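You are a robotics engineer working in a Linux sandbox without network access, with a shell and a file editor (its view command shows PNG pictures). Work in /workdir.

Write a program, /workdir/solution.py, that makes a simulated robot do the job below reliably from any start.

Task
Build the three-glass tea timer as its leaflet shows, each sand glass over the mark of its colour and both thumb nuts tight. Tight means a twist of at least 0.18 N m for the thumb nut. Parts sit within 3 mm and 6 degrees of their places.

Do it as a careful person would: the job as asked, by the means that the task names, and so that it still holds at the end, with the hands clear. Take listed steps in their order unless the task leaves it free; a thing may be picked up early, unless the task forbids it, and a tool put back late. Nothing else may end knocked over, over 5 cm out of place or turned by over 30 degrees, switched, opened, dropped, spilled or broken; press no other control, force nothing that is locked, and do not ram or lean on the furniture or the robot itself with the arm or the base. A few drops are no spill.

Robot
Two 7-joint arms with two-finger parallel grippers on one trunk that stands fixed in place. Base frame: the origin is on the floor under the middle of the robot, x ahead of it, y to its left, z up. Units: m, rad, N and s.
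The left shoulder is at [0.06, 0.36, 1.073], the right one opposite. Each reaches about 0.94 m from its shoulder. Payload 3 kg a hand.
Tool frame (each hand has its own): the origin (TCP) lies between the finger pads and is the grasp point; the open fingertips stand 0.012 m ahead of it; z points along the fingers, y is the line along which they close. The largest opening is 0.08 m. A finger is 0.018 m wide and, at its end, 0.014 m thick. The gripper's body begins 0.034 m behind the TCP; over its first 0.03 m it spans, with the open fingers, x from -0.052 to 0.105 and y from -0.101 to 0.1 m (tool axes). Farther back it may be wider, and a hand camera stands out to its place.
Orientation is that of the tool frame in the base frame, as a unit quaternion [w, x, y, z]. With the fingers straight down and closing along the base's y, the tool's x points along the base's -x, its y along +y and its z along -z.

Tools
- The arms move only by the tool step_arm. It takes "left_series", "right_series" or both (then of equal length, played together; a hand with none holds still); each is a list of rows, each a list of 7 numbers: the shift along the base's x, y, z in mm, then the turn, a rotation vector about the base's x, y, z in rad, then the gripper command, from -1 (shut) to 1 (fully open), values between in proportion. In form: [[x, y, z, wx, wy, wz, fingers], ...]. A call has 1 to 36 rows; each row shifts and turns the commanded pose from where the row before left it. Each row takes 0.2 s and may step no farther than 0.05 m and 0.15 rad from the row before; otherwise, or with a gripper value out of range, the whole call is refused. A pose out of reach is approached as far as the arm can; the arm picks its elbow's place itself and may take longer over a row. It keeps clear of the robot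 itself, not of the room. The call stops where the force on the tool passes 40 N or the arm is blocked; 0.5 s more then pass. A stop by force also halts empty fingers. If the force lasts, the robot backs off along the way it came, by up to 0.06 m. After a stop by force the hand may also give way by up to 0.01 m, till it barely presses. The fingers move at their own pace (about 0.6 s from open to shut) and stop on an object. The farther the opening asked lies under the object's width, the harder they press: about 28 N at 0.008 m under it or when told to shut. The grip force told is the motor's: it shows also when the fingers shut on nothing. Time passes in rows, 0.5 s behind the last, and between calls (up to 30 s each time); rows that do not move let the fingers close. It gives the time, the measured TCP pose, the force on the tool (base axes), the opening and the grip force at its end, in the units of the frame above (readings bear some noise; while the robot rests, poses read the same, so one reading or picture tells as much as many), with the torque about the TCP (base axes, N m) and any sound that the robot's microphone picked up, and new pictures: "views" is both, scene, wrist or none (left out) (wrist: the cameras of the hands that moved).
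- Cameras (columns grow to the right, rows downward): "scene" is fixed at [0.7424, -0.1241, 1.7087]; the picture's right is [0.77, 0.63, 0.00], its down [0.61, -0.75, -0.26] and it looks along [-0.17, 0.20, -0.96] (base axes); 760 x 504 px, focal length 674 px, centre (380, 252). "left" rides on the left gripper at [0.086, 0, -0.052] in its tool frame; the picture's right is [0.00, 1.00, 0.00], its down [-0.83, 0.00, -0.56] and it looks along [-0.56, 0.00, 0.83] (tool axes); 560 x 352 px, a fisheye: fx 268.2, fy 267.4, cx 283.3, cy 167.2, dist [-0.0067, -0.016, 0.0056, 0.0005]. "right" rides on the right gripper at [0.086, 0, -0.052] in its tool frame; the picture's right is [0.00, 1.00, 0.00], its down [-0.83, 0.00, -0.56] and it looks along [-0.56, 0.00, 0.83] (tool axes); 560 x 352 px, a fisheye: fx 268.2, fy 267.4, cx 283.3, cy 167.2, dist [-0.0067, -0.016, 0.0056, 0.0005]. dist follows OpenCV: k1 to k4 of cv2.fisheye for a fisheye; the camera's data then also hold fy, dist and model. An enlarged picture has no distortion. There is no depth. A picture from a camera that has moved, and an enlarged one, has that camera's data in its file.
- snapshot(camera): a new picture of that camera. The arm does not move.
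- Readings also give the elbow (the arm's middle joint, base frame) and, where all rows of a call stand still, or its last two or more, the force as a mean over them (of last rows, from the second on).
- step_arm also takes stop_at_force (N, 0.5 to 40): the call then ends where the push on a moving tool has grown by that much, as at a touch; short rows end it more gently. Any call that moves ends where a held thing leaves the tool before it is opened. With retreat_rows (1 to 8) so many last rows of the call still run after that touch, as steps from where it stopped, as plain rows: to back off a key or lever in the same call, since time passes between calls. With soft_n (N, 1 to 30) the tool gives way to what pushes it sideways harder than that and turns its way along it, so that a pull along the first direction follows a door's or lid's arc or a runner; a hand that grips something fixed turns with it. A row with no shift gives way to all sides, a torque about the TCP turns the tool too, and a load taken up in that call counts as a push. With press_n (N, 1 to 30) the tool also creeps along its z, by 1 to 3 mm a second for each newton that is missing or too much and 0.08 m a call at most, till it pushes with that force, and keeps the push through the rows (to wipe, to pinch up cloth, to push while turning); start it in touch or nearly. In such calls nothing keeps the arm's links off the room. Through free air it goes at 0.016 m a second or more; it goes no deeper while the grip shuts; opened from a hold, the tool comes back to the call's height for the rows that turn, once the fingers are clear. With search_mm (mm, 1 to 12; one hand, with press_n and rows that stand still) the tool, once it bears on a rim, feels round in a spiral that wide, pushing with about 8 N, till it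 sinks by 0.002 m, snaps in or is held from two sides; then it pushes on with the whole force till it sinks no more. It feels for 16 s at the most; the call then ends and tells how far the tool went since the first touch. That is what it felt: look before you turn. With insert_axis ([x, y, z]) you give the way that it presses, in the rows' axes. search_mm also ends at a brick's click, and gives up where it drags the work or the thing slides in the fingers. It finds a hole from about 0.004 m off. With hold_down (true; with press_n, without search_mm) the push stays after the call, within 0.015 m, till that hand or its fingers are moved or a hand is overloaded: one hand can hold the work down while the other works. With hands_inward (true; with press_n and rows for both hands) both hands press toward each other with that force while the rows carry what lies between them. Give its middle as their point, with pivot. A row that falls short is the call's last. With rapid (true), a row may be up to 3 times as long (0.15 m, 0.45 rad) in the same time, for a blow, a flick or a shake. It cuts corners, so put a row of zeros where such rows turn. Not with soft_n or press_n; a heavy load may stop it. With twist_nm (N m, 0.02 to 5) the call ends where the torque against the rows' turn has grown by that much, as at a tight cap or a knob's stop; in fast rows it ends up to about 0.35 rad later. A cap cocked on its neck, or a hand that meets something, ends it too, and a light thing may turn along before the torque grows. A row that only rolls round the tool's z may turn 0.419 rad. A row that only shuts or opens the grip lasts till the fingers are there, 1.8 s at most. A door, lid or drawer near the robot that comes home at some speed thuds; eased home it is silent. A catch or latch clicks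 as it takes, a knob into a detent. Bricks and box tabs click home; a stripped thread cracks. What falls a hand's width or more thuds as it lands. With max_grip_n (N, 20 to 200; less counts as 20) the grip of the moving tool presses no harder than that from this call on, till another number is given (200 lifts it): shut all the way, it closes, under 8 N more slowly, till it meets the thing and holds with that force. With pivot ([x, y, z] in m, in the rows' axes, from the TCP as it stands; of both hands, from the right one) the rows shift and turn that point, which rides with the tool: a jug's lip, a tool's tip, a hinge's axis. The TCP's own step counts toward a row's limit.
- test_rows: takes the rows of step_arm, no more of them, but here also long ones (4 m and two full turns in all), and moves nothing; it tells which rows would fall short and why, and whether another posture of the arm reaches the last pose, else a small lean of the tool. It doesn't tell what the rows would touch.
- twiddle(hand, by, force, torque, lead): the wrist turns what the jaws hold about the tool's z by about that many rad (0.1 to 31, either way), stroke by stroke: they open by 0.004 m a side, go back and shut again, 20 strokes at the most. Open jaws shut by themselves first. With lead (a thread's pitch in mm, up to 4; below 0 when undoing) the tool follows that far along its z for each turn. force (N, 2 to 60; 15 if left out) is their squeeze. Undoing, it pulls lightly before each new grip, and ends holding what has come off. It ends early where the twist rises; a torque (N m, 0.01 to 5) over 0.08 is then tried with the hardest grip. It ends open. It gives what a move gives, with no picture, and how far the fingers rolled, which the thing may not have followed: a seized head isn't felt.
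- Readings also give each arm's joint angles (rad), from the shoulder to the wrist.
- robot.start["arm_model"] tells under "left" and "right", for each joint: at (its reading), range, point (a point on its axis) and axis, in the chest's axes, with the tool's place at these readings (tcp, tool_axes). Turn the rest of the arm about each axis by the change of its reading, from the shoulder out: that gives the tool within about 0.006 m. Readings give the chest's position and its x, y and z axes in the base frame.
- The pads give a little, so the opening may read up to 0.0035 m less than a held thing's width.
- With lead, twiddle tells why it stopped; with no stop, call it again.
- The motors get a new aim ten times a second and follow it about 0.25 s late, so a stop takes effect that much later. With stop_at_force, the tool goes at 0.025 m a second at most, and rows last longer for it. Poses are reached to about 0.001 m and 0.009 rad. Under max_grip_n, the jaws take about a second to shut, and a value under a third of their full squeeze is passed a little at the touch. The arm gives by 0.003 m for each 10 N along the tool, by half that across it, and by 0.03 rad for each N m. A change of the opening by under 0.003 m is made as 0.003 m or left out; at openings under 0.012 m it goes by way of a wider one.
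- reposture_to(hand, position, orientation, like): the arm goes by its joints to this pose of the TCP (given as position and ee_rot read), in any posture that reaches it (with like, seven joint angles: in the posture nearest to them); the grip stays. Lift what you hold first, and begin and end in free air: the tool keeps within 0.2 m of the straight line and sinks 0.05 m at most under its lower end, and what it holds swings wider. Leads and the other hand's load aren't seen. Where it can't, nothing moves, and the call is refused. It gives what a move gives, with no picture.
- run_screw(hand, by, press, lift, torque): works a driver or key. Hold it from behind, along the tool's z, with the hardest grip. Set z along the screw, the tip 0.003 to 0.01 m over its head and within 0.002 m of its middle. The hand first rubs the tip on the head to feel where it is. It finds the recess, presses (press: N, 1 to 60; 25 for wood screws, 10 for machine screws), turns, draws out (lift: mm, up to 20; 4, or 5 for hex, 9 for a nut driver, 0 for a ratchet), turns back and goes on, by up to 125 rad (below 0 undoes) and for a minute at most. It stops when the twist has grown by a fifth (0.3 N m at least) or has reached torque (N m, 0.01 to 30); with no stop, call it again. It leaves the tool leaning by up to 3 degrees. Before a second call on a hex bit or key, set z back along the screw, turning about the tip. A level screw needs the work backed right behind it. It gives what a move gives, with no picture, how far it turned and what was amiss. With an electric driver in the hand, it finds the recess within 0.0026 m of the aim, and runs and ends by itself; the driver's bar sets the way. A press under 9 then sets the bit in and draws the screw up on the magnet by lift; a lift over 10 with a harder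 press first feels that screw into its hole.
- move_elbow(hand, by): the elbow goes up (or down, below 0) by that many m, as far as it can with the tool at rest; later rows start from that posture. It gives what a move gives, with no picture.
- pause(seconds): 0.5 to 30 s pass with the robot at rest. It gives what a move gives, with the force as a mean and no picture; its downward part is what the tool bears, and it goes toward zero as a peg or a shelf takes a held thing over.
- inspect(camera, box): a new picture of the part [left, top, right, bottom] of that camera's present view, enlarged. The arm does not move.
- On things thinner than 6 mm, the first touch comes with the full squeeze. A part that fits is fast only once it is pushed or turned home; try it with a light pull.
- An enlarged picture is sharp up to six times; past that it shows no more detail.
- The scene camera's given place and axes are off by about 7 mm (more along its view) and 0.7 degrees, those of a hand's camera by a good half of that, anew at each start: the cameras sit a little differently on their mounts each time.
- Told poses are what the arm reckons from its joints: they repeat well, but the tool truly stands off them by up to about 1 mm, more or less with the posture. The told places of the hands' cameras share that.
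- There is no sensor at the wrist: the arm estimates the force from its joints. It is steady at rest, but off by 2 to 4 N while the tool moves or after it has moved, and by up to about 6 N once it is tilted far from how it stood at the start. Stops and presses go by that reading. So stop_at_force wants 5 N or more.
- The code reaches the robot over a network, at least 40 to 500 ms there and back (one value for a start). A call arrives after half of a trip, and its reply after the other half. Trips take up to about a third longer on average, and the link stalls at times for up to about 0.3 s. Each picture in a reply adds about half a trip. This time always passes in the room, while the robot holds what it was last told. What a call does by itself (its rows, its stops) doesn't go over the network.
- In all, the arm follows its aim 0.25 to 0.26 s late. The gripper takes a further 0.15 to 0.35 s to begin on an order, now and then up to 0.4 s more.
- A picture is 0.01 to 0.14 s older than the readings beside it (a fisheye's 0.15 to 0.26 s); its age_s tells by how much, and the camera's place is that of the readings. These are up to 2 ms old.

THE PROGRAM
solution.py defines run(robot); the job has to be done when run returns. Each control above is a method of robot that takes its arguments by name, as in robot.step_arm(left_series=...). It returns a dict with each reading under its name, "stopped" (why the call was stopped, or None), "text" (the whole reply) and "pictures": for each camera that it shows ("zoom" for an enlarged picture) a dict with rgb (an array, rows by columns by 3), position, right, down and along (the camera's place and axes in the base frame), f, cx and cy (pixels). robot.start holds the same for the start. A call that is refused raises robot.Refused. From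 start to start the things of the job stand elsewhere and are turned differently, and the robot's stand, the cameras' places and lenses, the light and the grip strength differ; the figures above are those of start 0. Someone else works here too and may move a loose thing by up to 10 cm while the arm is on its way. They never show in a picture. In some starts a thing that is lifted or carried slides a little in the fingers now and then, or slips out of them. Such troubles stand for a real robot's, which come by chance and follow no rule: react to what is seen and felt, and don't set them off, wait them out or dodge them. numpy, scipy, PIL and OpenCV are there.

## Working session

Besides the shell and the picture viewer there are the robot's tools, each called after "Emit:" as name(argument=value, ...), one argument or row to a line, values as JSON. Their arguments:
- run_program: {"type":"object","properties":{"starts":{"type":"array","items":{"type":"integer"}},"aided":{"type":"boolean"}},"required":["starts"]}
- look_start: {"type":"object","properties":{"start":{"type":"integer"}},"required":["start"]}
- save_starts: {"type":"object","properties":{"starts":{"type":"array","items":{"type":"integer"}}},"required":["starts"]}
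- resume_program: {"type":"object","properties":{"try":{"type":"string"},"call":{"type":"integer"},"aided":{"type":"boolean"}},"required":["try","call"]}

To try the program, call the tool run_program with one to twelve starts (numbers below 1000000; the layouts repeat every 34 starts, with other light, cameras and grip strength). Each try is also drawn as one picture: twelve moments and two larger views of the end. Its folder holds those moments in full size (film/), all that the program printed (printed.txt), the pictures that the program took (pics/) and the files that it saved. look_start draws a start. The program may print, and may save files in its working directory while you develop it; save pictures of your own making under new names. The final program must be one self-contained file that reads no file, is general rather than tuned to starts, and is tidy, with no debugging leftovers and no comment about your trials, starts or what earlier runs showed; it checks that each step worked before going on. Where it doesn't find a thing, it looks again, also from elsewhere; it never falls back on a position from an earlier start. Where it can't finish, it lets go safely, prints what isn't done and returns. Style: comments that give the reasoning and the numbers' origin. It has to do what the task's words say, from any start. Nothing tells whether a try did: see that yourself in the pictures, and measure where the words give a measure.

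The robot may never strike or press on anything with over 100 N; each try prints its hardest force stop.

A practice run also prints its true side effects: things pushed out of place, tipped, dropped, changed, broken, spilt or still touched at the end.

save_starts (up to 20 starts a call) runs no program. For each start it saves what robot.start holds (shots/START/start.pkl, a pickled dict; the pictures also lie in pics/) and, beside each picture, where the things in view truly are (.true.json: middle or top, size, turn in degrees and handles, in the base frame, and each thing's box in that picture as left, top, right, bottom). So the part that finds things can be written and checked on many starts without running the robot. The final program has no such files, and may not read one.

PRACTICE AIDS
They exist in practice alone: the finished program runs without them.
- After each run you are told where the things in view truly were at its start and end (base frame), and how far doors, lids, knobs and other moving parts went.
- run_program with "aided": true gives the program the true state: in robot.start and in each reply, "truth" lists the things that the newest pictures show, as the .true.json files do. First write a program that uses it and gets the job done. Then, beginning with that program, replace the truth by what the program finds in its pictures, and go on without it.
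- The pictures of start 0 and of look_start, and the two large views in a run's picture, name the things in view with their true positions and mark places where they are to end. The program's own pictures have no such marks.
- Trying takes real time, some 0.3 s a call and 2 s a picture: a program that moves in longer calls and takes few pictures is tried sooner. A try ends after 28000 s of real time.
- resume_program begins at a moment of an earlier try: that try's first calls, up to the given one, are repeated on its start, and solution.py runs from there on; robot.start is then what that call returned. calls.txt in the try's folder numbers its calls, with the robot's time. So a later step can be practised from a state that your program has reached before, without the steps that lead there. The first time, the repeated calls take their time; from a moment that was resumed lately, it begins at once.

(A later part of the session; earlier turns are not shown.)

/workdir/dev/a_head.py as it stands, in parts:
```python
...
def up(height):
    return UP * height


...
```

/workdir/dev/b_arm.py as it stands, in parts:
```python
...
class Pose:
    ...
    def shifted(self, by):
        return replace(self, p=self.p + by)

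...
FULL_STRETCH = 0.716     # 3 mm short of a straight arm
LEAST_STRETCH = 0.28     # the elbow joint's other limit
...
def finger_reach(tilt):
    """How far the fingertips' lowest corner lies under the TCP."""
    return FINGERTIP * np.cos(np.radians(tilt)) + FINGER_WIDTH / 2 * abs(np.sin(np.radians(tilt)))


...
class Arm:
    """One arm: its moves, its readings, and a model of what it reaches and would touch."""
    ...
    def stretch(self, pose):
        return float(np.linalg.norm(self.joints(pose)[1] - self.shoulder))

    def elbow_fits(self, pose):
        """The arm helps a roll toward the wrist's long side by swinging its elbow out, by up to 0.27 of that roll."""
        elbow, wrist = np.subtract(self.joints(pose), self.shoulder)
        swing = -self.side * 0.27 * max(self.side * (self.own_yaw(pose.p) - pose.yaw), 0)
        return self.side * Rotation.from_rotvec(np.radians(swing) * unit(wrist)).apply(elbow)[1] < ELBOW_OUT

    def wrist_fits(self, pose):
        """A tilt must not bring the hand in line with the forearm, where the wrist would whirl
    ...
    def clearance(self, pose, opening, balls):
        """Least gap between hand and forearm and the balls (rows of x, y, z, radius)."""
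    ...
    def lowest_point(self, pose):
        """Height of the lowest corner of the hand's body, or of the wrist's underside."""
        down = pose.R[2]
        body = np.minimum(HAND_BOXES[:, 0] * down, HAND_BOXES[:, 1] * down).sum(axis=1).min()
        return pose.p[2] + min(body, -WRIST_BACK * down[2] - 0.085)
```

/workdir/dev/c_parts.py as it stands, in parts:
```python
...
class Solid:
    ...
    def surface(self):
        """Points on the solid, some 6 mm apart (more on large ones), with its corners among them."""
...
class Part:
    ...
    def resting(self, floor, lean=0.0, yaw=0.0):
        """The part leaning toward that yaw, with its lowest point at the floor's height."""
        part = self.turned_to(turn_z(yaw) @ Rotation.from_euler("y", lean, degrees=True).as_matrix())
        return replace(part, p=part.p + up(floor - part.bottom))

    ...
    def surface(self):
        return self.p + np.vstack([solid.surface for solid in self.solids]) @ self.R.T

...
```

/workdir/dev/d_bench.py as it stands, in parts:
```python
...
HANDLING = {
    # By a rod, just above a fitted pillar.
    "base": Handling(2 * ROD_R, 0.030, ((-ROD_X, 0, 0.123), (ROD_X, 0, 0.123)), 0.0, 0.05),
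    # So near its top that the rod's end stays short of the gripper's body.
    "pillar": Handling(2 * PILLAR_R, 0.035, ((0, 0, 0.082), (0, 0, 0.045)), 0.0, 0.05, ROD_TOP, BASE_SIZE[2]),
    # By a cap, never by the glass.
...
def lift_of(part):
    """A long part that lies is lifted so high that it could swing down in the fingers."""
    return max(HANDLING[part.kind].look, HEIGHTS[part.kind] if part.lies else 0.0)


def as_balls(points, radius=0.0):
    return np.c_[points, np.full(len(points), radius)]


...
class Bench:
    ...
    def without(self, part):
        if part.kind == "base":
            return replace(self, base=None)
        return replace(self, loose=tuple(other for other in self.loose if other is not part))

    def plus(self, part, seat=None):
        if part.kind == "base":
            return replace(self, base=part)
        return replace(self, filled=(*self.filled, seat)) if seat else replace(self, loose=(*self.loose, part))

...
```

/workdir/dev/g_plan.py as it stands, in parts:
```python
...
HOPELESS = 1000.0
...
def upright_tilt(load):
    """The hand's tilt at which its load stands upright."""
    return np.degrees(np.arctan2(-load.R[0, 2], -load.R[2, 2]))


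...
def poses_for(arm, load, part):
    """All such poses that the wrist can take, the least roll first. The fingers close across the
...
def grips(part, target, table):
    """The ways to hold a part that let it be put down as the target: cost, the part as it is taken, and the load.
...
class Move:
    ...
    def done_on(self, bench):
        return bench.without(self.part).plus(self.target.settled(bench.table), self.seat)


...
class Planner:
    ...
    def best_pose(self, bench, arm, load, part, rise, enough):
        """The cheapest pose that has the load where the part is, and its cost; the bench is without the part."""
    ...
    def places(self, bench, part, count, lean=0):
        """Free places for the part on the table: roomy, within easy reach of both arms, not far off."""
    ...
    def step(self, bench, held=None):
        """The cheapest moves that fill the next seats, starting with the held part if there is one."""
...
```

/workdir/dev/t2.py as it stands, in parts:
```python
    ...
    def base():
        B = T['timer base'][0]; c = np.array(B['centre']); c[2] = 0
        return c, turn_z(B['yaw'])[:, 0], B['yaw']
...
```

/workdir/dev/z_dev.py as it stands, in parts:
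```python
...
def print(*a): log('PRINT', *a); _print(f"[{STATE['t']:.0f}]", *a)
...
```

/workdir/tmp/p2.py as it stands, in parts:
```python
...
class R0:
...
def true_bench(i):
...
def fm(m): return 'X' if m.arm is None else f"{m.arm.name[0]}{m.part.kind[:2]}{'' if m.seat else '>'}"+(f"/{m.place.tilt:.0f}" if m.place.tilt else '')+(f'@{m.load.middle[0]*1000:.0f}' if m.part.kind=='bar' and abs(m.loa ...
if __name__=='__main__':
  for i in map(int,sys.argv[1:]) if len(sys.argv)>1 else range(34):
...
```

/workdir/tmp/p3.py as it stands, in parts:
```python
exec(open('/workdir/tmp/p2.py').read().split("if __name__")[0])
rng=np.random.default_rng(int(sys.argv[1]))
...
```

```bash
cd /workdir; cat > tmp/p4.py <<'EOF'
exec(open('/workdir/tmp/p2.py').read().split("if __name__")[0])
def why(pl,bench,arm,pose,opening,rise):
    ends=pose,pose.shifted(up(rise)); st=[arm.stretch(e) for e in ends]
    o=[]
    if min(st)<LEAST_STRETCH: o.append('near')
    if max(st)>FULL_STRETCH: o.append(f'far{max(st):.2f}')
    if not all(arm.wrist_fits(e) for e in ends): o.append('wrist')
    if not all(arm.elbow_fits(e) for e in ends): o.append('elbow')
    c=arm.clearance(pose,opening,bench.balls)
    if c<=0: o.append(f'clear{c*1000:.0f}')
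    if arm.lowest_point(pose)-bench.table-0.003<=0: o.append('low')
    if pose.p[2]-finger_reach(pose.tilt)<=bench.table+0.001: o.append('tip')
    return o
def explain(pl,b,q,lean):
    rest=b.without(q); tg=pl.places(b,q,8,lean)
    seen=set()
    for cost,taken,load in grips(q,tg[0],b.table):
        for arm in pl.arms:
            for pose in poses_for(arm,load,taken):
                key=(arm.name,round(pose.yaw),round(pose.tilt),tuple(load.p.round(3)))
                if key in seen or pose.tilt<-51 or pose.tilt>29: continue
                seen.add(key)
                w=why(pl,rest,arm,pose,HANDLING[q.kind].opening,lift_of(q))
                if arm.clearance(pose,HANDLING[q.kind].opening,as_balls(taken.surface()))<0.004: w.append('self')
                ok=[pl.best_pose(rest,arm,load,t,0.05,HOPELESS)[0] for t in tg] if not w else [0]
                print('  ',arm.name,f'yaw {pose.yaw:.0f} tilt {pose.tilt:.0f} up {upright_tilt(load):.0f}',w,f'{min(ok):.1f}')
if __name__=='__main__':
    i,name,x,y,lean,yaw,new=sys.argv[1:]
    i=int(i); r=R0(i); arms=[Arm(r,'left'),Arm(r,'right')]; pl=Planner(arms); arms[0].strength=arms[1].strength=25; pl.active=arms[0]; b=true_bench(i)
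    while True:
        m=pl.step(b)[0]
        if m.part.name==name: break
        b=m.done_on(b)
    q=replace(m.part,p=np.array([float(x),float(y),0.73])).resting(0.73,float(lean),float(yaw)); b=b.without(m.part).plus(q)
    print(b.base.p,b.base.yaw); explain(pl,b,q,float(new))
EOF
export OMP_NUM_THREADS=1; python3 tmp/p4.py 0 nut 0.59 0.15 90 -155 20; python3 tmp/p4.py 7 nut 0.62 0.18 90 -168 20;  python3 tmp/p4.py 1 pillar 0.75 0.11 90 4 0 | head -40; python3 tmp/p4.py 0 nut 0.56 -0.03 90 -1 20
```

```text
[0.623 0.018 0.73 ] -87.0
   left yaw 25 tilt 0 up -90 ['clear-2'] 0.0
   right yaw 25 tilt 0 up -90 ['clear-2'] 0.0
   left yaw 25 tilt 12 up -78 ['clear-2'] 0.0
   right yaw 25 tilt 12 up -78 ['clear-2'] 0.0
   left yaw -155 tilt -20 up 70 ['wrist', 'elbow', 'clear-2'] 0.0
   right yaw 205 tilt -20 up 70 ['clear-2'] 0.0
   left yaw 25 tilt 20 up -70 ['wrist', 'clear-2'] 0.0
   right yaw 25 tilt 20 up -70 ['clear-2'] 0.0
   left yaw -155 tilt -28 up 62 ['wrist', 'elbow', 'clear-2'] 0.0
   right yaw 205 tilt -28 up 62 ['wrist', 'clear-2'] 0.0
   left yaw 25 tilt 28 up -62 ['wrist', 'clear-2'] 0.0
   right yaw 25 tilt 28 up -62 ['wrist', 'clear-2'] 0.0
   left yaw -155 tilt -33 up 57 ['wrist', 'elbow', 'clear-2'] 0.0
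   right yaw 205 tilt -33 up 57 ['wrist', 'clear-2'] 0.0
   left yaw -155 tilt -38 up 52 ['wrist', 'clear-2'] 0.0
   right yaw 205 tilt -38 up 52 ['wrist', 'clear-2'] 0.0
   left yaw -155 tilt -44 up 46 ['wrist', 'clear-2'] 0.0
   right yaw 205 tilt -44 up 46 ['wrist', 'clear-2'] 0.0
   left yaw -155 tilt -50 up 40 ['wrist', 'clear-2'] 0.0
   right yaw 205 tilt -50 up 40 ['wrist', 'clear-2'] 0.0
[0.613 0.114 0.73 ] 166.0
   left yaw 12 tilt 0 up -90 ['clear-2'] 0.0
   right yaw 12 tilt 0 up -90 ['clear-2'] 0.0
   left yaw 12 tilt 12 up -78 ['wrist', 'clear-2'] 0.0
   right yaw 12 tilt 12 up -78 ['clear-2'] 0.0
   left yaw -168 tilt -20 up 70 ['wrist', 'elbow', 'clear-2'] 0.0
   right yaw 192 tilt -20 up 70 ['clear-4'] 0.0
   left yaw 12 tilt 20 up -70 ['wrist', 'clear-2'] 0.0
   right yaw 12 tilt 20 up -70 ['clear-4'] 0.0
   left yaw -168 tilt -28 up 62 ['wrist', 'elbow', 'clear-12'] 0.0
   right yaw 192 tilt -28 up 62 ['clear-12'] 0.0
   left yaw 12 tilt 28 up -62 ['wrist', 'clear-12'] 0.0
   right yaw 12 tilt 28 up -62 ['clear-12'] 0.0
   left yaw -168 tilt -33 up 57 ['wrist', 'elbow', 'clear-17'] 0.0
   right yaw 192 tilt -33 up 57 ['clear-17'] 0.0
   left yaw -168 tilt -38 up 52 ['wrist', 'elbow', 'clear-18'] 0.0
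   right yaw 192 tilt -38 up 52 ['wrist', 'clear-18'] 0.0
   left yaw -168 tilt -44 up 46 ['wrist', 'elbow', 'clear-15'] 0.0
   right yaw 192 tilt -44 up 46 ['wrist', 'clear-15'] 0.0
   left yaw -168 tilt -50 up 40 ['wrist', 'elbow', 'clear-8'] 0.0
   right yaw 192 tilt -50 up 40 ['wrist', 'clear-8'] 0.0
[0.779 0.166 0.73 ] 178.0
   left yaw -176 tilt 12 up -78 ['far0.73', 'clear-2'] 0.0
   right yaw 184 tilt 12 up -78 ['far0.83', 'clear-2'] 0.0
   left yaw -176 tilt 20 up -70 ['far0.76', 'clear-2'] 0.0
   right yaw 184 tilt 20 up -70 ['far0.85', 'clear-2'] 0.0
   left yaw -176 tilt 28 up -62 ['far0.79', 'clear-2'] 0.0
   right yaw 184 tilt 28 up -62 ['far0.88', 'clear-2'] 0.0
   left yaw 4 tilt -44 up 46 ['far0.84', 'clear-2'] 0.0
   right yaw 4 tilt -44 up 46 ['far0.94', 'clear-2'] 0.0
   left yaw 4 tilt -50 up 40 ['far0.87', 'clear-2'] 0.0
   right yaw 4 tilt -50 up 40 ['far0.96', 'clear-2'] 0.0
   left yaw -176 tilt 12 up -78 ['clear-2'] 0.0
   right yaw 184 tilt 12 up -78 ['far0.79', 'clear-2'] 0.0
   left yaw -176 tilt 20 up -70 ['far0.72', 'clear-2'] 0.0
   right yaw 184 tilt 20 up -70 ['far0.82', 'clear-2'] 0.0
   left yaw -176 tilt 28 up -62 ['far0.75', 'clear-2'] 0.0
   right yaw 184 tilt 28 up -62 ['far0.85', 'clear-2'] 0.0
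   left yaw 4 tilt -44 up 46 ['far0.81', 'clear-6'] 0.0
   right yaw 4 tilt -44 up 46 ['far0.90', 'clear-6'] 0.0
   left yaw 4 tilt -50 up 40 ['far0.83', 'clear-2', 'self'] 0.0
   right yaw 4 tilt -50 up 40 ['far0.92', 'clear-2', 'self'] 0.0
   left yaw 4 tilt 12 up -78 ['clear-2'] 0.0
   right yaw 4 tilt 12 up -78 ['clear-2'] 0.0
   left yaw 4 tilt 20 up -70 ['clear-2'] 0.0
   right yaw 4 tilt 20 up -70 ['clear-2'] 0.0
   left yaw 4 tilt 28 up -62 ['wrist', 'clear-2'] 0.0
   right yaw 4 tilt 28 up -62 ['clear-2'] 0.0
   left yaw -176 tilt -44 up 46 ['wrist', 'elbow', 'clear-1'] 0.0
   right yaw 184 tilt -44 up 46 ['wrist', 'clear-10'] 0.0
   left yaw -176 tilt -50 up 40 ['wrist', 'elbow', 'clear-1'] 0.0
   right yaw 184 tilt -50 up 40 ['wrist', 'clear-14'] 0.0
   left yaw 4 tilt 12 up -78 ['clear-2'] 0.0
   right yaw 4 tilt 12 up -78 ['far0.73', 'clear-2'] 0.0
   left yaw 4 tilt 20 up -70 ['clear-2'] 0.0
   right yaw 4 tilt 20 up -70 ['clear-2'] 0.0
   left yaw 4 tilt 28 up -62 ['wrist', 'clear-2'] 0.0
   right yaw 4 tilt 28 up -62 ['clear-2'] 0.0
   left yaw -176 tilt -44 up 46 ['wrist', 'clear-2'] 0.0
   right yaw 184 tilt -44 up 46 ['clear-2'] 0.0
   left yaw -176 tilt -50 up 40 ['wrist', 'clear-2', 'self'] 0.0
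[0.623 0.018 0.73 ] -87.0
   left yaw -181 tilt 0 up -90 ['clear-2'] 0.0
   right yaw 179 tilt 0 up -90 ['clear-2'] 0.0
   left yaw -181 tilt 12 up -78 ['clear-2'] 0.0
   right yaw 179 tilt 12 up -78 ['clear-2'] 0.0
   left yaw -1 tilt -20 up 70 ['clear-10'] 0.0
   right yaw -1 tilt -20 up 70 ['clear-10'] 0.0
   left yaw -181 tilt 20 up -70 ['clear-10'] 0.0
   right yaw 179 tilt 20 up -70 ['clear-10'] 0.0
   left yaw -1 tilt -28 up 62 ['clear-16'] 0.0
   right yaw -1 tilt -28 up 62 ['clear-16'] 0.0
   left yaw -181 tilt 28 up -62 ['clear-16'] 0.0
   right yaw 179 tilt 28 up -62 ['clear-16'] 0.0
   left yaw -1 tilt -33 up 57 ['clear-19'] 0.0
   right yaw -1 tilt -33 up 57 ['clear-19'] 0.0
   left yaw -1 tilt -38 up 52 ['clear-21'] 0.0
   right yaw -1 tilt -38 up 52 ['clear-21'] 0.0
   left yaw -1 tilt -44 up 46 ['clear-18'] 0.0
   right yaw -1 tilt -44 up 46 ['clear-18'] 0.0
   left yaw -1 tilt -50 up 40 ['far0.72', 'clear-10'] 0.0
   right yaw -1 tilt -50 up 40 ['clear-10'] 0.0
```

```bash
cd /workdir; ls runs | tr '\n' ' '; echo; grep -H "PRINT" runs/01[6-9]*/log.txt runs/02*/log.txt 2>/dev/null | cut -c1-170 | head -60
```

```text
003_start1 004_start0 005_start0 006_start8 007_start8 008_start8 009_start8 010_start8 011_start1 011_start14 011_start16 011_start26 012_start2 012_start27 012_start8 013_start2 013_start36 013_start70 014_start2 014_start70 015_start34 015_start37 015_start41 015_start46 015_start52 015_start56 015_start57 015_start62 015_start66 015_start67 016_start0 016_start1 016_start27 016_start4 017_start0 017_start10 017_start11 017_start12 017_start13 017_start15 017_start3 017_start34 017_start5 017_start6 017_start7 017_start9 018_start10 018_start11 018_start13 018_start15 018_start3 018_start34 018_start4 018_start5 018_start6 018_start7 018_start70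 018_start9 
runs/016_start0/log.txt:[117 #62] PRINT Looking again: the pillar is not in the fingers.
runs/016_start0/log.txt:[182 #94] PRINT Looking again: the pillar is not in the fingers.
runs/016_start0/log.txt:[273 #142] PRINT Looking again: no pillar is to be seen within reach.
runs/016_start0/log.txt:[302 #161] PRINT Looking again: no pillar is to be seen within reach.
runs/016_start0/log.txt:[343 #180] PRINT Looking again: no pillar is to be seen within reach.
runs/016_start0/log.txt:[396 #199] PRINT Looking again: no pillar is to be seen within reach.
runs/016_start0/log.txt:[447 #218] PRINT Looking again: no pillar is to be seen within reach.
runs/016_start0/log.txt:[489 #237] PRINT Looking again: no pillar is to be seen within reach.
runs/016_start0/log.txt:[542 #256] PRINT Looking again: no pillar is to be seen within reach.
runs/016_start0/log.txt:[562 #257] PRINT Not done: ['fit the pillar', 'fit the green glass', 'fit the yellow glass', 'fit the red glass', 'fit the bar', 'fit the nut', 'f
runs/016_start1/log.txt:[379 #247] PRINT Looking again: the nut is not in the fingers.
runs/016_start1/log.txt:[1241 #870] PRINT Looking again: the nut is not where it was.
runs/016_start1/log.txt:[1591 #1066] PRINT Looking again: the nut is not in the fingers.
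runs/016_start1/log.txt:[1814 #1186] PRINT Looking again: the nut is not in the fingers.
runs/016_start1/log.txt:[1846 #1205] PRINT Looking again: no nut is to be seen within reach.
runs/016_start1/log.txt:[1893 #1225] PRINT Looking again: no nut is to be seen within reach.
runs/016_start1/log.txt:[1941 #1244] PRINT Looking again: no nut is to be seen within reach.
runs/016_start1/log.txt:[1988 #1264] PRINT Looking again: no nut is to be seen within reach.
runs/016_start1/log.txt:[2034 #1283] PRINT Looking again: no nut is to be seen within reach.
runs/016_start1/log.txt:[2060 #1285] PRINT Not done: ['fit the nut'] {Seat(kind='nut', x=0.064, colour=''): np.float64(0.08)}
runs/016_start27/log.txt:[430 #230] PRINT Looking again: the nut is not in the fingers.
runs/016_start27/log.txt:[819 #464] PRINT Looking again: the timer is not where it was.
runs/016_start27/log.txt:[1627 #925] PRINT Looking again: the left hand did not get where it should (stopped in row 3 (left hand): the arm was blocked; the commanded pose
runs/016_start27/log.txt:[1933 #1068] PRINT Looking again: the nut is not in the fingers.
runs/016_start27/log.txt:[1963 #1087] PRINT Looking again: no nut is to be seen within reach.
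runs/016_start27/log.txt:[2014 #1106] PRINT Looking again: no nut is to be seen within reach.
runs/016_start27/log.txt:[2066 #1125] PRINT Looking again: no nut is to be seen within reach.
runs/016_start27/log.txt:[2121 #1144] PRINT Looking again: no nut is to be seen within reach.
runs/016_start27/log.txt:[2174 #1163] PRINT Looking again: no nut is to be seen within reach.
runs/016_start27/log.txt:[2201 #1164] PRINT Not done: ['fit the nut'] {Seat(kind='nut', x=-0.064, colour=''): np.float64(0.3091666666666667)}
runs/016_start4/log.txt:[224 #111] PRINT Looking again: the colour marks could not be read.
runs/016_start4/log.txt:[290 #137] PRINT Looking again: the colour marks could not be read.
runs/016_start4/log.txt:[356 #161] PRINT Looking again: the left hand did not get where it should (out of reach).
runs/016_start4/log.txt:[980 #572] PRINT py", line 1502, in regrip
runs/018_start15/log.txt:[751 #442] PRINT ~~~~~~~~~^^^
runs/018_start3/log.txt:[214 #113] PRINT Looking again: the bar was not caught.
runs/018_start3/log.txt:[272 #135] PRINT Looking again: the right hand did not get where it should (out of reach).
runs/018_start3/log.txt:[316 #156] PRINT Looking again: the left hand did not get where it should (out of reach).
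runs/018_start3/log.txt:[392 #196] PRINT Looking again: the bar is not in its seat.
runs/018_start6/log.txt:[389 #216] PRINT Traceback (most recent call last):
runs/018_start70/log.txt:[527 #344] PRINT Looking again: the timer is not where it was.
runs/018_start70/log.txt:[750 #531] PRINT ine 1802, in torque_test
```

Emit:
run_program(
  starts=[0,1,27,4,15,3,9,70],
  aided=true,
)

```text
start 0: the program ran to its end; ended at 811 s after 574 calls; force stops 0; side effects: none; picture: runs/019_start0/film.png
truly, at the start (base frame, m): timer base middle [0.623, 0.018, 0.793], turned -87.0 degrees; green sand glass middle [0.46, -0.039, 0.787], turned 0.0 degrees; yellow sand glass middle [0.328, -0.038, 0.787], turned 0.0 degrees; red sand glass middle [0.394, -0.039, 0.787], turned 0.0 degrees; timer pillar middle [0.768, 0.149, 0.787], turned 16.0 degrees; timer pillar middle [0.835, 0.168, 0.787], turned 16.0 degrees; timer top bar middle [0.441, 0.078, 0.751], turned -8.0 degrees; thumb nut middle [0.587, 0.211, 0.738], turned 86.0 degrees; thumb nut middle [0.523, -0.06, 0.738], turned -147.0 degrees; leaflet middle [0.592, 0.36, 0.863], turned 5.0 degrees; peg board middle [0.801, 0.159, 0.747], turned 16.0 degrees; ribbed rest middle [0.441, 0.078, 0.738], turned -8.0 degrees; small tea syrup bottle middle [0.92, 0.102, 0.79], turned 0.0 degrees
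truly, at the end (base frame, m): timer base middle [0.616, 0.021, 0.793], turned -94.0 degrees; green sand glass middle [0.618, 0.053, 0.793], turned -34.0 degrees; yellow sand glass middle [0.616, 0.02, 0.793], turned -69.0 degrees; red sand glass middle [0.613, -0.011, 0.793], turned -35.0 degrees; timer pillar middle [0.611, -0.043, 0.793], turned -18.0 degrees; timer pillar middle [0.621, 0.084, 0.793], turned -3.0 degrees; timer top bar middle [0.616, 0.021, 0.843], turned -94.0 degrees; thumb nut middle [0.611, -0.043, 0.856], turned 7.0 degrees; thumb nut middle [0.621, 0.085, 0.856], turned -139.0 degrees
[811] The timer is built; its nuts bore 0.31 and 0.31 N m.

start 1: the program ran to its end; ended at 1314 s after 721 calls; force stops 0; side effects: none; picture: runs/019_start1/film.png
truly, at the start (base frame, m): timer base middle [0.779, 0.166, 0.793], turned 178.0 degrees; green sand glass middle [0.498, -0.02, 0.787], turned -4.0 degrees; yellow sand glass middle [0.367, -0.012, 0.787], turned -4.0 degrees; red sand glass middle [0.432, -0.016, 0.787], turned -4.0 degrees; timer pillar middle [0.734, 0.037, 0.787], turned -4.0 degrees; timer pillar middle [0.804, 0.032, 0.787], turned -4.0 degrees; timer top bar middle [0.44, 0.169, 0.751], turned 20.0 degrees; thumb nut middle [0.58, -0.016, 0.738], turned -99.0 degrees; thumb nut middle [0.513, 0.087, 0.738], turned 154.0 degrees; leaflet middle [0.62, 0.366, 0.863], turned -7.0 degrees; peg board middle [0.769, 0.035, 0.747], turned -4.0 degrees; ribbed rest middle [0.44, 0.169, 0.738], turned 20.0 degrees; sand glass rack middle [0.432, -0.016, 0.738], turned -4.0 degrees
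truly, at the end (base frame, m): timer base middle [0.62, 0.141, 0.793], turned -106.0 degrees; green sand glass middle [0.628, 0.172, 0.793], turned -50.0 degrees; yellow sand glass middle [0.62, 0.141, 0.793], turned -50.0 degrees; red sand glass middle [0.61, 0.111, 0.793], turned -35.0 degrees; timer pillar middle [0.602, 0.08, 0.793], turned -18.0 degrees; timer pillar middle [0.637, 0.202, 0.793], turned -5.0 degrees; timer top bar middle [0.62, 0.141, 0.843], turned -106.0 degrees; thumb nut middle [0.602, 0.079, 0.856], turned 1.0 degrees; thumb nut middle [0.513, 0.087, 0.738], turned 154.0 degrees; leaflet middle [0.62, 0.366, 0.863], turned -7.0 degrees
[636] Looking again: no nut is to be seen within reach.
[673] Looking again: no nut is to be seen within reach.
[730] Looking again: no nut is to be seen within reach.
[791] Looking again: no nut is to be seen within reach.
[853] Looking again: no nut is to be seen within reach.
[915] Looking again: no nut is to be seen within reach.
[977] Looking again: no nut is to be seen within reach.
[1038] Looking again: no nut is to be seen within reach.
[1099] Looking again: no nut is to be seen within reach.
[1162] Looking again: no nut is to be seen within reach.
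[1222] Looking again: no nut is to be seen within reach.
[1284] Looking again: no nut is to be seen within reach.
[1314] ss_time() - t0:.0f}' if time.process_time() - t0 > 3 else ''); return r
                                  ~^^^^^^^^^^^^^^^
  File "solution.py", line 2123, in g
    log('>', name, show(self, *a)); return f(self, *a, **k)
                                           ~^^^^^^^^^^^^^^^
  File "solution.py", line 1626, in take_stock
    self.empty_hand(self.planner.active)
    ~~~~~~~~~~~~~~~^^^^^^^^^^^^^^^^^^^^^
  File "solution.py", line 1611, in empty_hand
    arm.call("pause", seconds=1.0)
    ~~~~~~~~^^^^^^^^^^^^^^^^^^^^^^
  File "solution.py", line 2069, in call
    if STATE['t'] > CAP: raise TimeoutError('dev cap')
                         ^^^^^^^^^^^^^^^^^^^^^^^^^^^^^
TimeoutError: dev cap

start 27: the program ran to its end; ended at 1271 s after 678 calls; force stops 0; side effects: none; picture: runs/019_start27/film.png
truly, at the start (base frame, m): timer base middle [0.531, 0.063, 0.793], turned -67.0 degrees; green sand glass middle [0.447, -0.076, 0.787], turned 5.0 degrees; yellow sand glass middle [0.316, -0.089, 0.787], turned 5.0 degrees; red sand glass middle [0.381, -0.082, 0.787], turned 5.0 degrees; timer pillar middle [0.708, -0.078, 0.787], turned -7.0 degrees; timer pillar middle [0.778, -0.087, 0.787], turned -7.0 degrees; timer top bar middle [0.372, 0.0, 0.751], turned -6.0 degrees; thumb nut middle [0.645, 0.065, 0.738], turned -99.0 degrees; thumb nut middle [0.595, -0.08, 0.738], turned -147.0 degrees; leaflet middle [0.589, 0.276, 0.863], turned -1.0 degrees; peg board middle [0.743, -0.083, 0.747], turned -7.0 degrees; sand glass rack middle [0.381, -0.082, 0.738], turned 5.0 degrees
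truly, at the end (base frame, m): timer base middle [0.526, 0.069, 0.793], turned -99.0 degrees; green sand glass middle [0.53, 0.1, 0.793], turned 10.0 degrees; yellow sand glass middle [0.525, 0.069, 0.793], turned 40.0 degrees; red sand glass middle [0.52, 0.037, 0.793], turned 26.0 degrees; timer pillar middle [0.536, 0.132, 0.793], turned 0.0 degrees; timer pillar middle [0.515, 0.007, 0.793], turned -32.0 degrees; timer top bar middle [0.526, 0.07, 0.843], turned 81.0 degrees; thumb nut middle [0.536, 0.133, 0.858], turned 173.0 degrees; thumb nut middle [0.515, 0.006, 0.856], turned 10.0 degrees
[208] Looking again: the pillar is not in the fingers.
[1271] Not done, or not shown to be: tighten a nut.

start 4: the program ran to its end; ended at 998 s after 592 calls; force stops 0; side effects: none; picture: runs/019_start4/film.png
truly, at the start (base frame, m): timer base middle [0.673, 0.046, 0.793], turned 148.0 degrees; green sand glass middle [0.577, -0.077, 0.787], turned 2.0 degrees; yellow sand glass middle [0.445, -0.082, 0.787], turned 2.0 degrees; red sand glass middle [0.511, -0.079, 0.787], turned 2.0 degrees; timer pillar middle [0.816, -0.046, 0.787], turned -22.0 degrees; timer pillar middle [0.881, -0.072, 0.787], turned -22.0 degrees; timer top bar middle [0.434, 0.078, 0.751], turned -25.0 degrees; thumb nut middle [0.635, -0.095, 0.738], turned -98.0 degrees; thumb nut middle [0.7, -0.107, 0.738], turned -44.0 degrees; leaflet middle [0.621, 0.341, 0.863], turned -1.0 degrees; ribbed rest middle [0.434, 0.078, 0.738], turned -25.0 degrees; sand glass rack middle [0.511, -0.079, 0.738], turned 2.0 degrees; peg board middle [0.849, -0.059, 0.747], turned -22.0 degrees
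truly, at the end (base frame, m): timer base middle [0.658, 0.045, 0.793], turned 127.0 degrees; green sand glass middle [0.677, 0.02, 0.793], turned -5.0 degrees; yellow sand glass middle [0.657, 0.045, 0.793], turned -5.0 degrees; red sand glass middle [0.638, 0.071, 0.793], turned -21.0 degrees; timer pillar middle [0.696, -0.006, 0.793], turned -15.0 degrees; timer pillar middle [0.619, 0.095, 0.793], turned -119.0 degrees; timer top bar middle [0.657, 0.045, 0.843], turned -53.0 degrees; thumb nut middle [0.696, -0.006, 0.856], turned -75.0 degrees; thumb nut middle [0.619, 0.096, 0.856], turned 68.0 degrees
[998] The timer is built; its nuts bore 0.31 and 0.31 N m.

start 15: the program ran to its end; ended at 1324 s after 687 calls; force stops 1, the hardest at 40 N; side effects: none; picture: runs/019_start15/film.png
truly, at the start (base frame, m): timer base middle [0.779, 0.162, 0.793], turned 2.0 degrees; green sand glass middle [0.502, -0.029, 0.787], turned -5.0 degrees; yellow sand glass middle [0.371, -0.019, 0.787], turned -5.0 degrees; red sand glass middle [0.437, -0.024, 0.787], turned -5.0 degrees; timer pillar middle [0.703, 0.038, 0.787], turned 20.0 degrees; timer pillar middle [0.769, 0.061, 0.787], turned 20.0 degrees; timer top bar middle [0.401, 0.169, 0.751], turned -3.0 degrees; thumb nut middle [0.783, -0.037, 0.738], turned 149.0 degrees; thumb nut middle [0.581, -0.046, 0.738], turned 0.0 degrees; leaflet middle [0.651, 0.403, 0.863], turned 15.0 degrees; sand glass rack middle [0.437, -0.024, 0.738], turned -5.0 degrees; ribbed rest middle [0.401, 0.169, 0.738], turned -3.0 degrees; peg board middle [0.736, 0.05, 0.747], turned 20.0 degrees
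truly, at the end (base frame, m): timer base middle [0.571, 0.095, 0.793], turned 52.0 degrees; green sand glass middle [0.551, 0.07, 0.793], turned -73.0 degrees; yellow sand glass middle [0.57, 0.095, 0.793], turned -102.0 degrees; red sand glass middle [0.591, 0.12, 0.793], turned -70.0 degrees; timer pillar middle [0.61, 0.146, 0.793], turned -5.0 degrees; timer pillar middle [0.532, 0.044, 0.793], turned -28.0 degrees; timer top bar middle [0.571, 0.095, 0.843], turned -128.0 degrees; thumb nut middle [0.61, 0.146, 0.856], turned -38.0 degrees; thumb nut middle [0.532, 0.044, 0.856], turned -156.0 degrees; leaflet middle [0.651, 0.403, 0.863], turned 15.0 degrees; peg board middle [0.736, 0.049, 0.747], turned 20.0 degrees; small tea syrup bottle middle [0.97, 0.102, 0.79], turned 0.0 degrees
[1242] Looking again: the timer is not where it was.
[1324] solution.py", line 1582, in use
    self.regroup(other)
    ~~~~~~~~~~~~^^^^^^^
  File "solution.py", line 1575, in regroup
    arm.fly(arm.aim.at_height(max(READY[2], arm.aim.p[2])))
    ~~~~~~~^^^^^^^^^^^^^^^^^^^^^^^^^^^^^^^^^^^^^^^^^^^^^^^^
  File "solution.py", line 255, in fly
    return self.move(*map(self.within_reach, way), step=0.045)
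           ~~~~~~~~~^^^^^^^^^^^^^^^^^^^^^^^^^^^^^^^^^^^^^^^^^^
  File "solution.py", line 230, in move
    reply = self.call("step_arm", **{f"{self.name}_series": rows}, **options)
  File "solution.py", line 2069, in call
    if STATE['t'] > CAP: raise TimeoutError('dev cap')
                         ^^^^^^^^^^^^^^^^^^^^^^^^^^^^^
TimeoutError: dev cap

start 3: the program ran to its end; ended at 170 s after 95 calls; force stops 0; side effects: none; picture: runs/019_start3/film.png
truly, at the start (base frame, m): timer base middle [0.44, 0.155, 0.793], turned 3.0 degrees; green sand glass middle [0.466, -0.075, 0.787], turned -2.0 degrees; yellow sand glass middle [0.334, -0.07, 0.787], turned -2.0 degrees; red sand glass middle [0.4, -0.072, 0.787], turned -2.0 degrees; timer pillar middle [0.726, 0.07, 0.787], turned -18.0 degrees; timer pillar middle [0.793, 0.048, 0.787], turned -18.0 degrees; timer top bar middle [0.344, 0.045, 0.751], turned -22.0 degrees; thumb nut middle [0.405, -0.139, 0.738], turned 33.0 degrees; thumb nut middle [0.626, -0.011, 0.738], turned -174.0 degrees; leaflet middle [0.649, 0.319, 0.863], turned -2.0 degrees; sand glass rack middle [0.4, -0.072, 0.738], turned -2.0 degrees; ribbed rest middle [0.344, 0.045, 0.738], turned -22.0 degrees
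truly, at the end (base frame, m): timer base middle [0.436, 0.155, 0.793], turned 3.0 degrees; green sand glass middle [0.466, -0.075, 0.787], turned -2.0 degrees; yellow sand glass middle [0.334, -0.07, 0.787], turned -2.0 degrees; red sand glass middle [0.4, -0.072, 0.787], turned -2.0 degrees; timer pillar middle [0.726, 0.07, 0.787], turned -18.0 degrees; timer pillar middle [0.793, 0.048, 0.787], turned -18.0 degrees; timer top bar middle [0.344, 0.045, 0.751], turned -22.0 degrees; thumb nut middle [0.405, -0.139, 0.738], turned 33.0 degrees; thumb nut middle [0.626, -0.011, 0.738], turned -174.0 degrees; small tea syrup bottle middle [0.92, 0.052, 0.79], turned 0.0 degrees; peg board middle [0.76, 0.059, 0.747], turned -18.0 degrees; small hibiscus syrup bottle middle [1.0, -0.038, 0.79], turned 0.0 degrees
[136] Looking again: the base is not in the fingers.
[170] me.process_time(); r = f(self, *a, **k); log(name, show(self, r, *a), f'cpu {time.process_time() - t0:.0f}' if time.process_time() - t0 > 3 else ''); return r
                                  ~^^^^^^^^^^^^^^^
  File "solution.py", line 2123, in g
    log('>', name, show(self, *a)); return f(self, *a, **k)
                                           ~^^^^^^^^^^^^^^^
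  File "solution.py", line 1642, in take_stock
    base = survey.find_base(self.bench)
  File "solution.py", line 1122, in find_base
    timer, share = self.find(model, bench.base.yaw + np.arange(-90, 90, 6), (), **options)
                                    ^^^^^^^^^^^^^^
AttributeError: 'NoneType' object has no attribute 'yaw'

start 9: the program ran to its end; ended at 1026 s after 650 calls; force stops 0; side effects: none; picture: runs/019_start9/film.png
truly, at the start (base frame, m): timer base middle [0.638, 0.107, 0.793], turned 171.0 degrees; green sand glass middle [0.464, -0.086, 0.787], turned -5.0 degrees; yellow sand glass middle [0.333, -0.074, 0.787], turned -5.0 degrees; red sand glass middle [0.398, -0.08, 0.787], turned -5.0 degrees; timer pillar middle [0.677, -0.02, 0.787], turned 31.0 degrees; timer pillar middle [0.737, 0.017, 0.787], turned 31.0 degrees; timer top bar middle [0.343, 0.067, 0.751], turned -28.0 degrees; thumb nut middle [0.543, -0.075, 0.738], turned 105.0 degrees; thumb nut middle [0.818, -0.044, 0.738], turned 60.0 degrees; leaflet middle [0.541, 0.326, 0.863], turned 5.0 degrees; sand glass rack middle [0.398, -0.08, 0.738], turned -5.0 degrees; peg board middle [0.707, -0.001, 0.747], turned 31.0 degrees; ribbed rest middle [0.343, 0.067, 0.738], turned -28.0 degrees
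truly, at the end (base frame, m): timer base middle [0.634, 0.115, 0.793], turned 144.0 degrees; green sand glass middle [0.659, 0.096, 0.793], turned -12.0 degrees; yellow sand glass middle [0.634, 0.116, 0.793], turned 3.0 degrees; red sand glass middle [0.608, 0.135, 0.793], turned -12.0 degrees; timer pillar middle [0.583, 0.153, 0.793], turned -52.0 degrees; timer pillar middle [0.685, 0.078, 0.793], turned 10.0 degrees; timer top bar middle [0.634, 0.116, 0.843], turned -36.0 degrees; thumb nut middle [0.582, 0.153, 0.856], turned -142.0 degrees; thumb nut middle [0.685, 0.078, 0.856], turned -129.0 degrees; leaflet middle [0.541, 0.326, 0.863], turned 5.0 degrees
[1026] The timer is built; its nuts bore 0.32 and 0.31 N m.

start 70: the program ran to its end; ended at 1044 s after 644 calls; force stops 0; side effects: none; picture: runs/019_start70/film.png
truly, at the start (base frame, m): timer base middle [0.62, -0.054, 0.793], turned -44.0 degrees; green sand glass middle [0.448, -0.073, 0.787], turned 7.0 degrees; yellow sand glass middle [0.317, -0.089, 0.787], turned 7.0 degrees; red sand glass middle [0.382, -0.081, 0.787], turned 7.0 degrees; timer pillar middle [0.719, 0.079, 0.787], turned 1.0 degrees; timer pillar middle [0.789, 0.081, 0.787], turned 1.0 degrees; timer top bar middle [0.44, 0.055, 0.751], turned -22.0 degrees; thumb nut middle [0.497, 0.137, 0.738], turned 99.0 degrees; thumb nut middle [0.585, 0.059, 0.738], turned 39.0 degrees; leaflet middle [0.622, 0.351, 0.863], turned -2.0 degrees; sand glass rack middle [0.382, -0.081, 0.738], turned 7.0 degrees; ribbed rest middle [0.44, 0.055, 0.738], turned -22.0 degrees; peg board middle [0.754, 0.08, 0.747], turned 1.0 degrees
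truly, at the end (base frame, m): timer base middle [0.614, -0.063, 0.793], turned -51.0 degrees; green sand glass middle [0.594, -0.038, 0.793], turned 1.0 degrees; yellow sand glass middle [0.614, -0.063, 0.793], turned -15.0 degrees; red sand glass middle [0.635, -0.088, 0.793], turned 30.0 degrees; timer pillar middle [0.655, -0.112, 0.793], turned -17.0 degrees; timer pillar middle [0.574, -0.014, 0.793], turned -20.0 degrees; timer top bar middle [0.614, -0.063, 0.843], turned -51.0 degrees; thumb nut middle [0.573, -0.014, 0.856], turned -154.0 degrees; thumb nut middle [0.655, -0.113, 0.856], turned -15.0 degrees
[1043] The timer is built; its nuts bore 0.32 and 0.30 N m.
```

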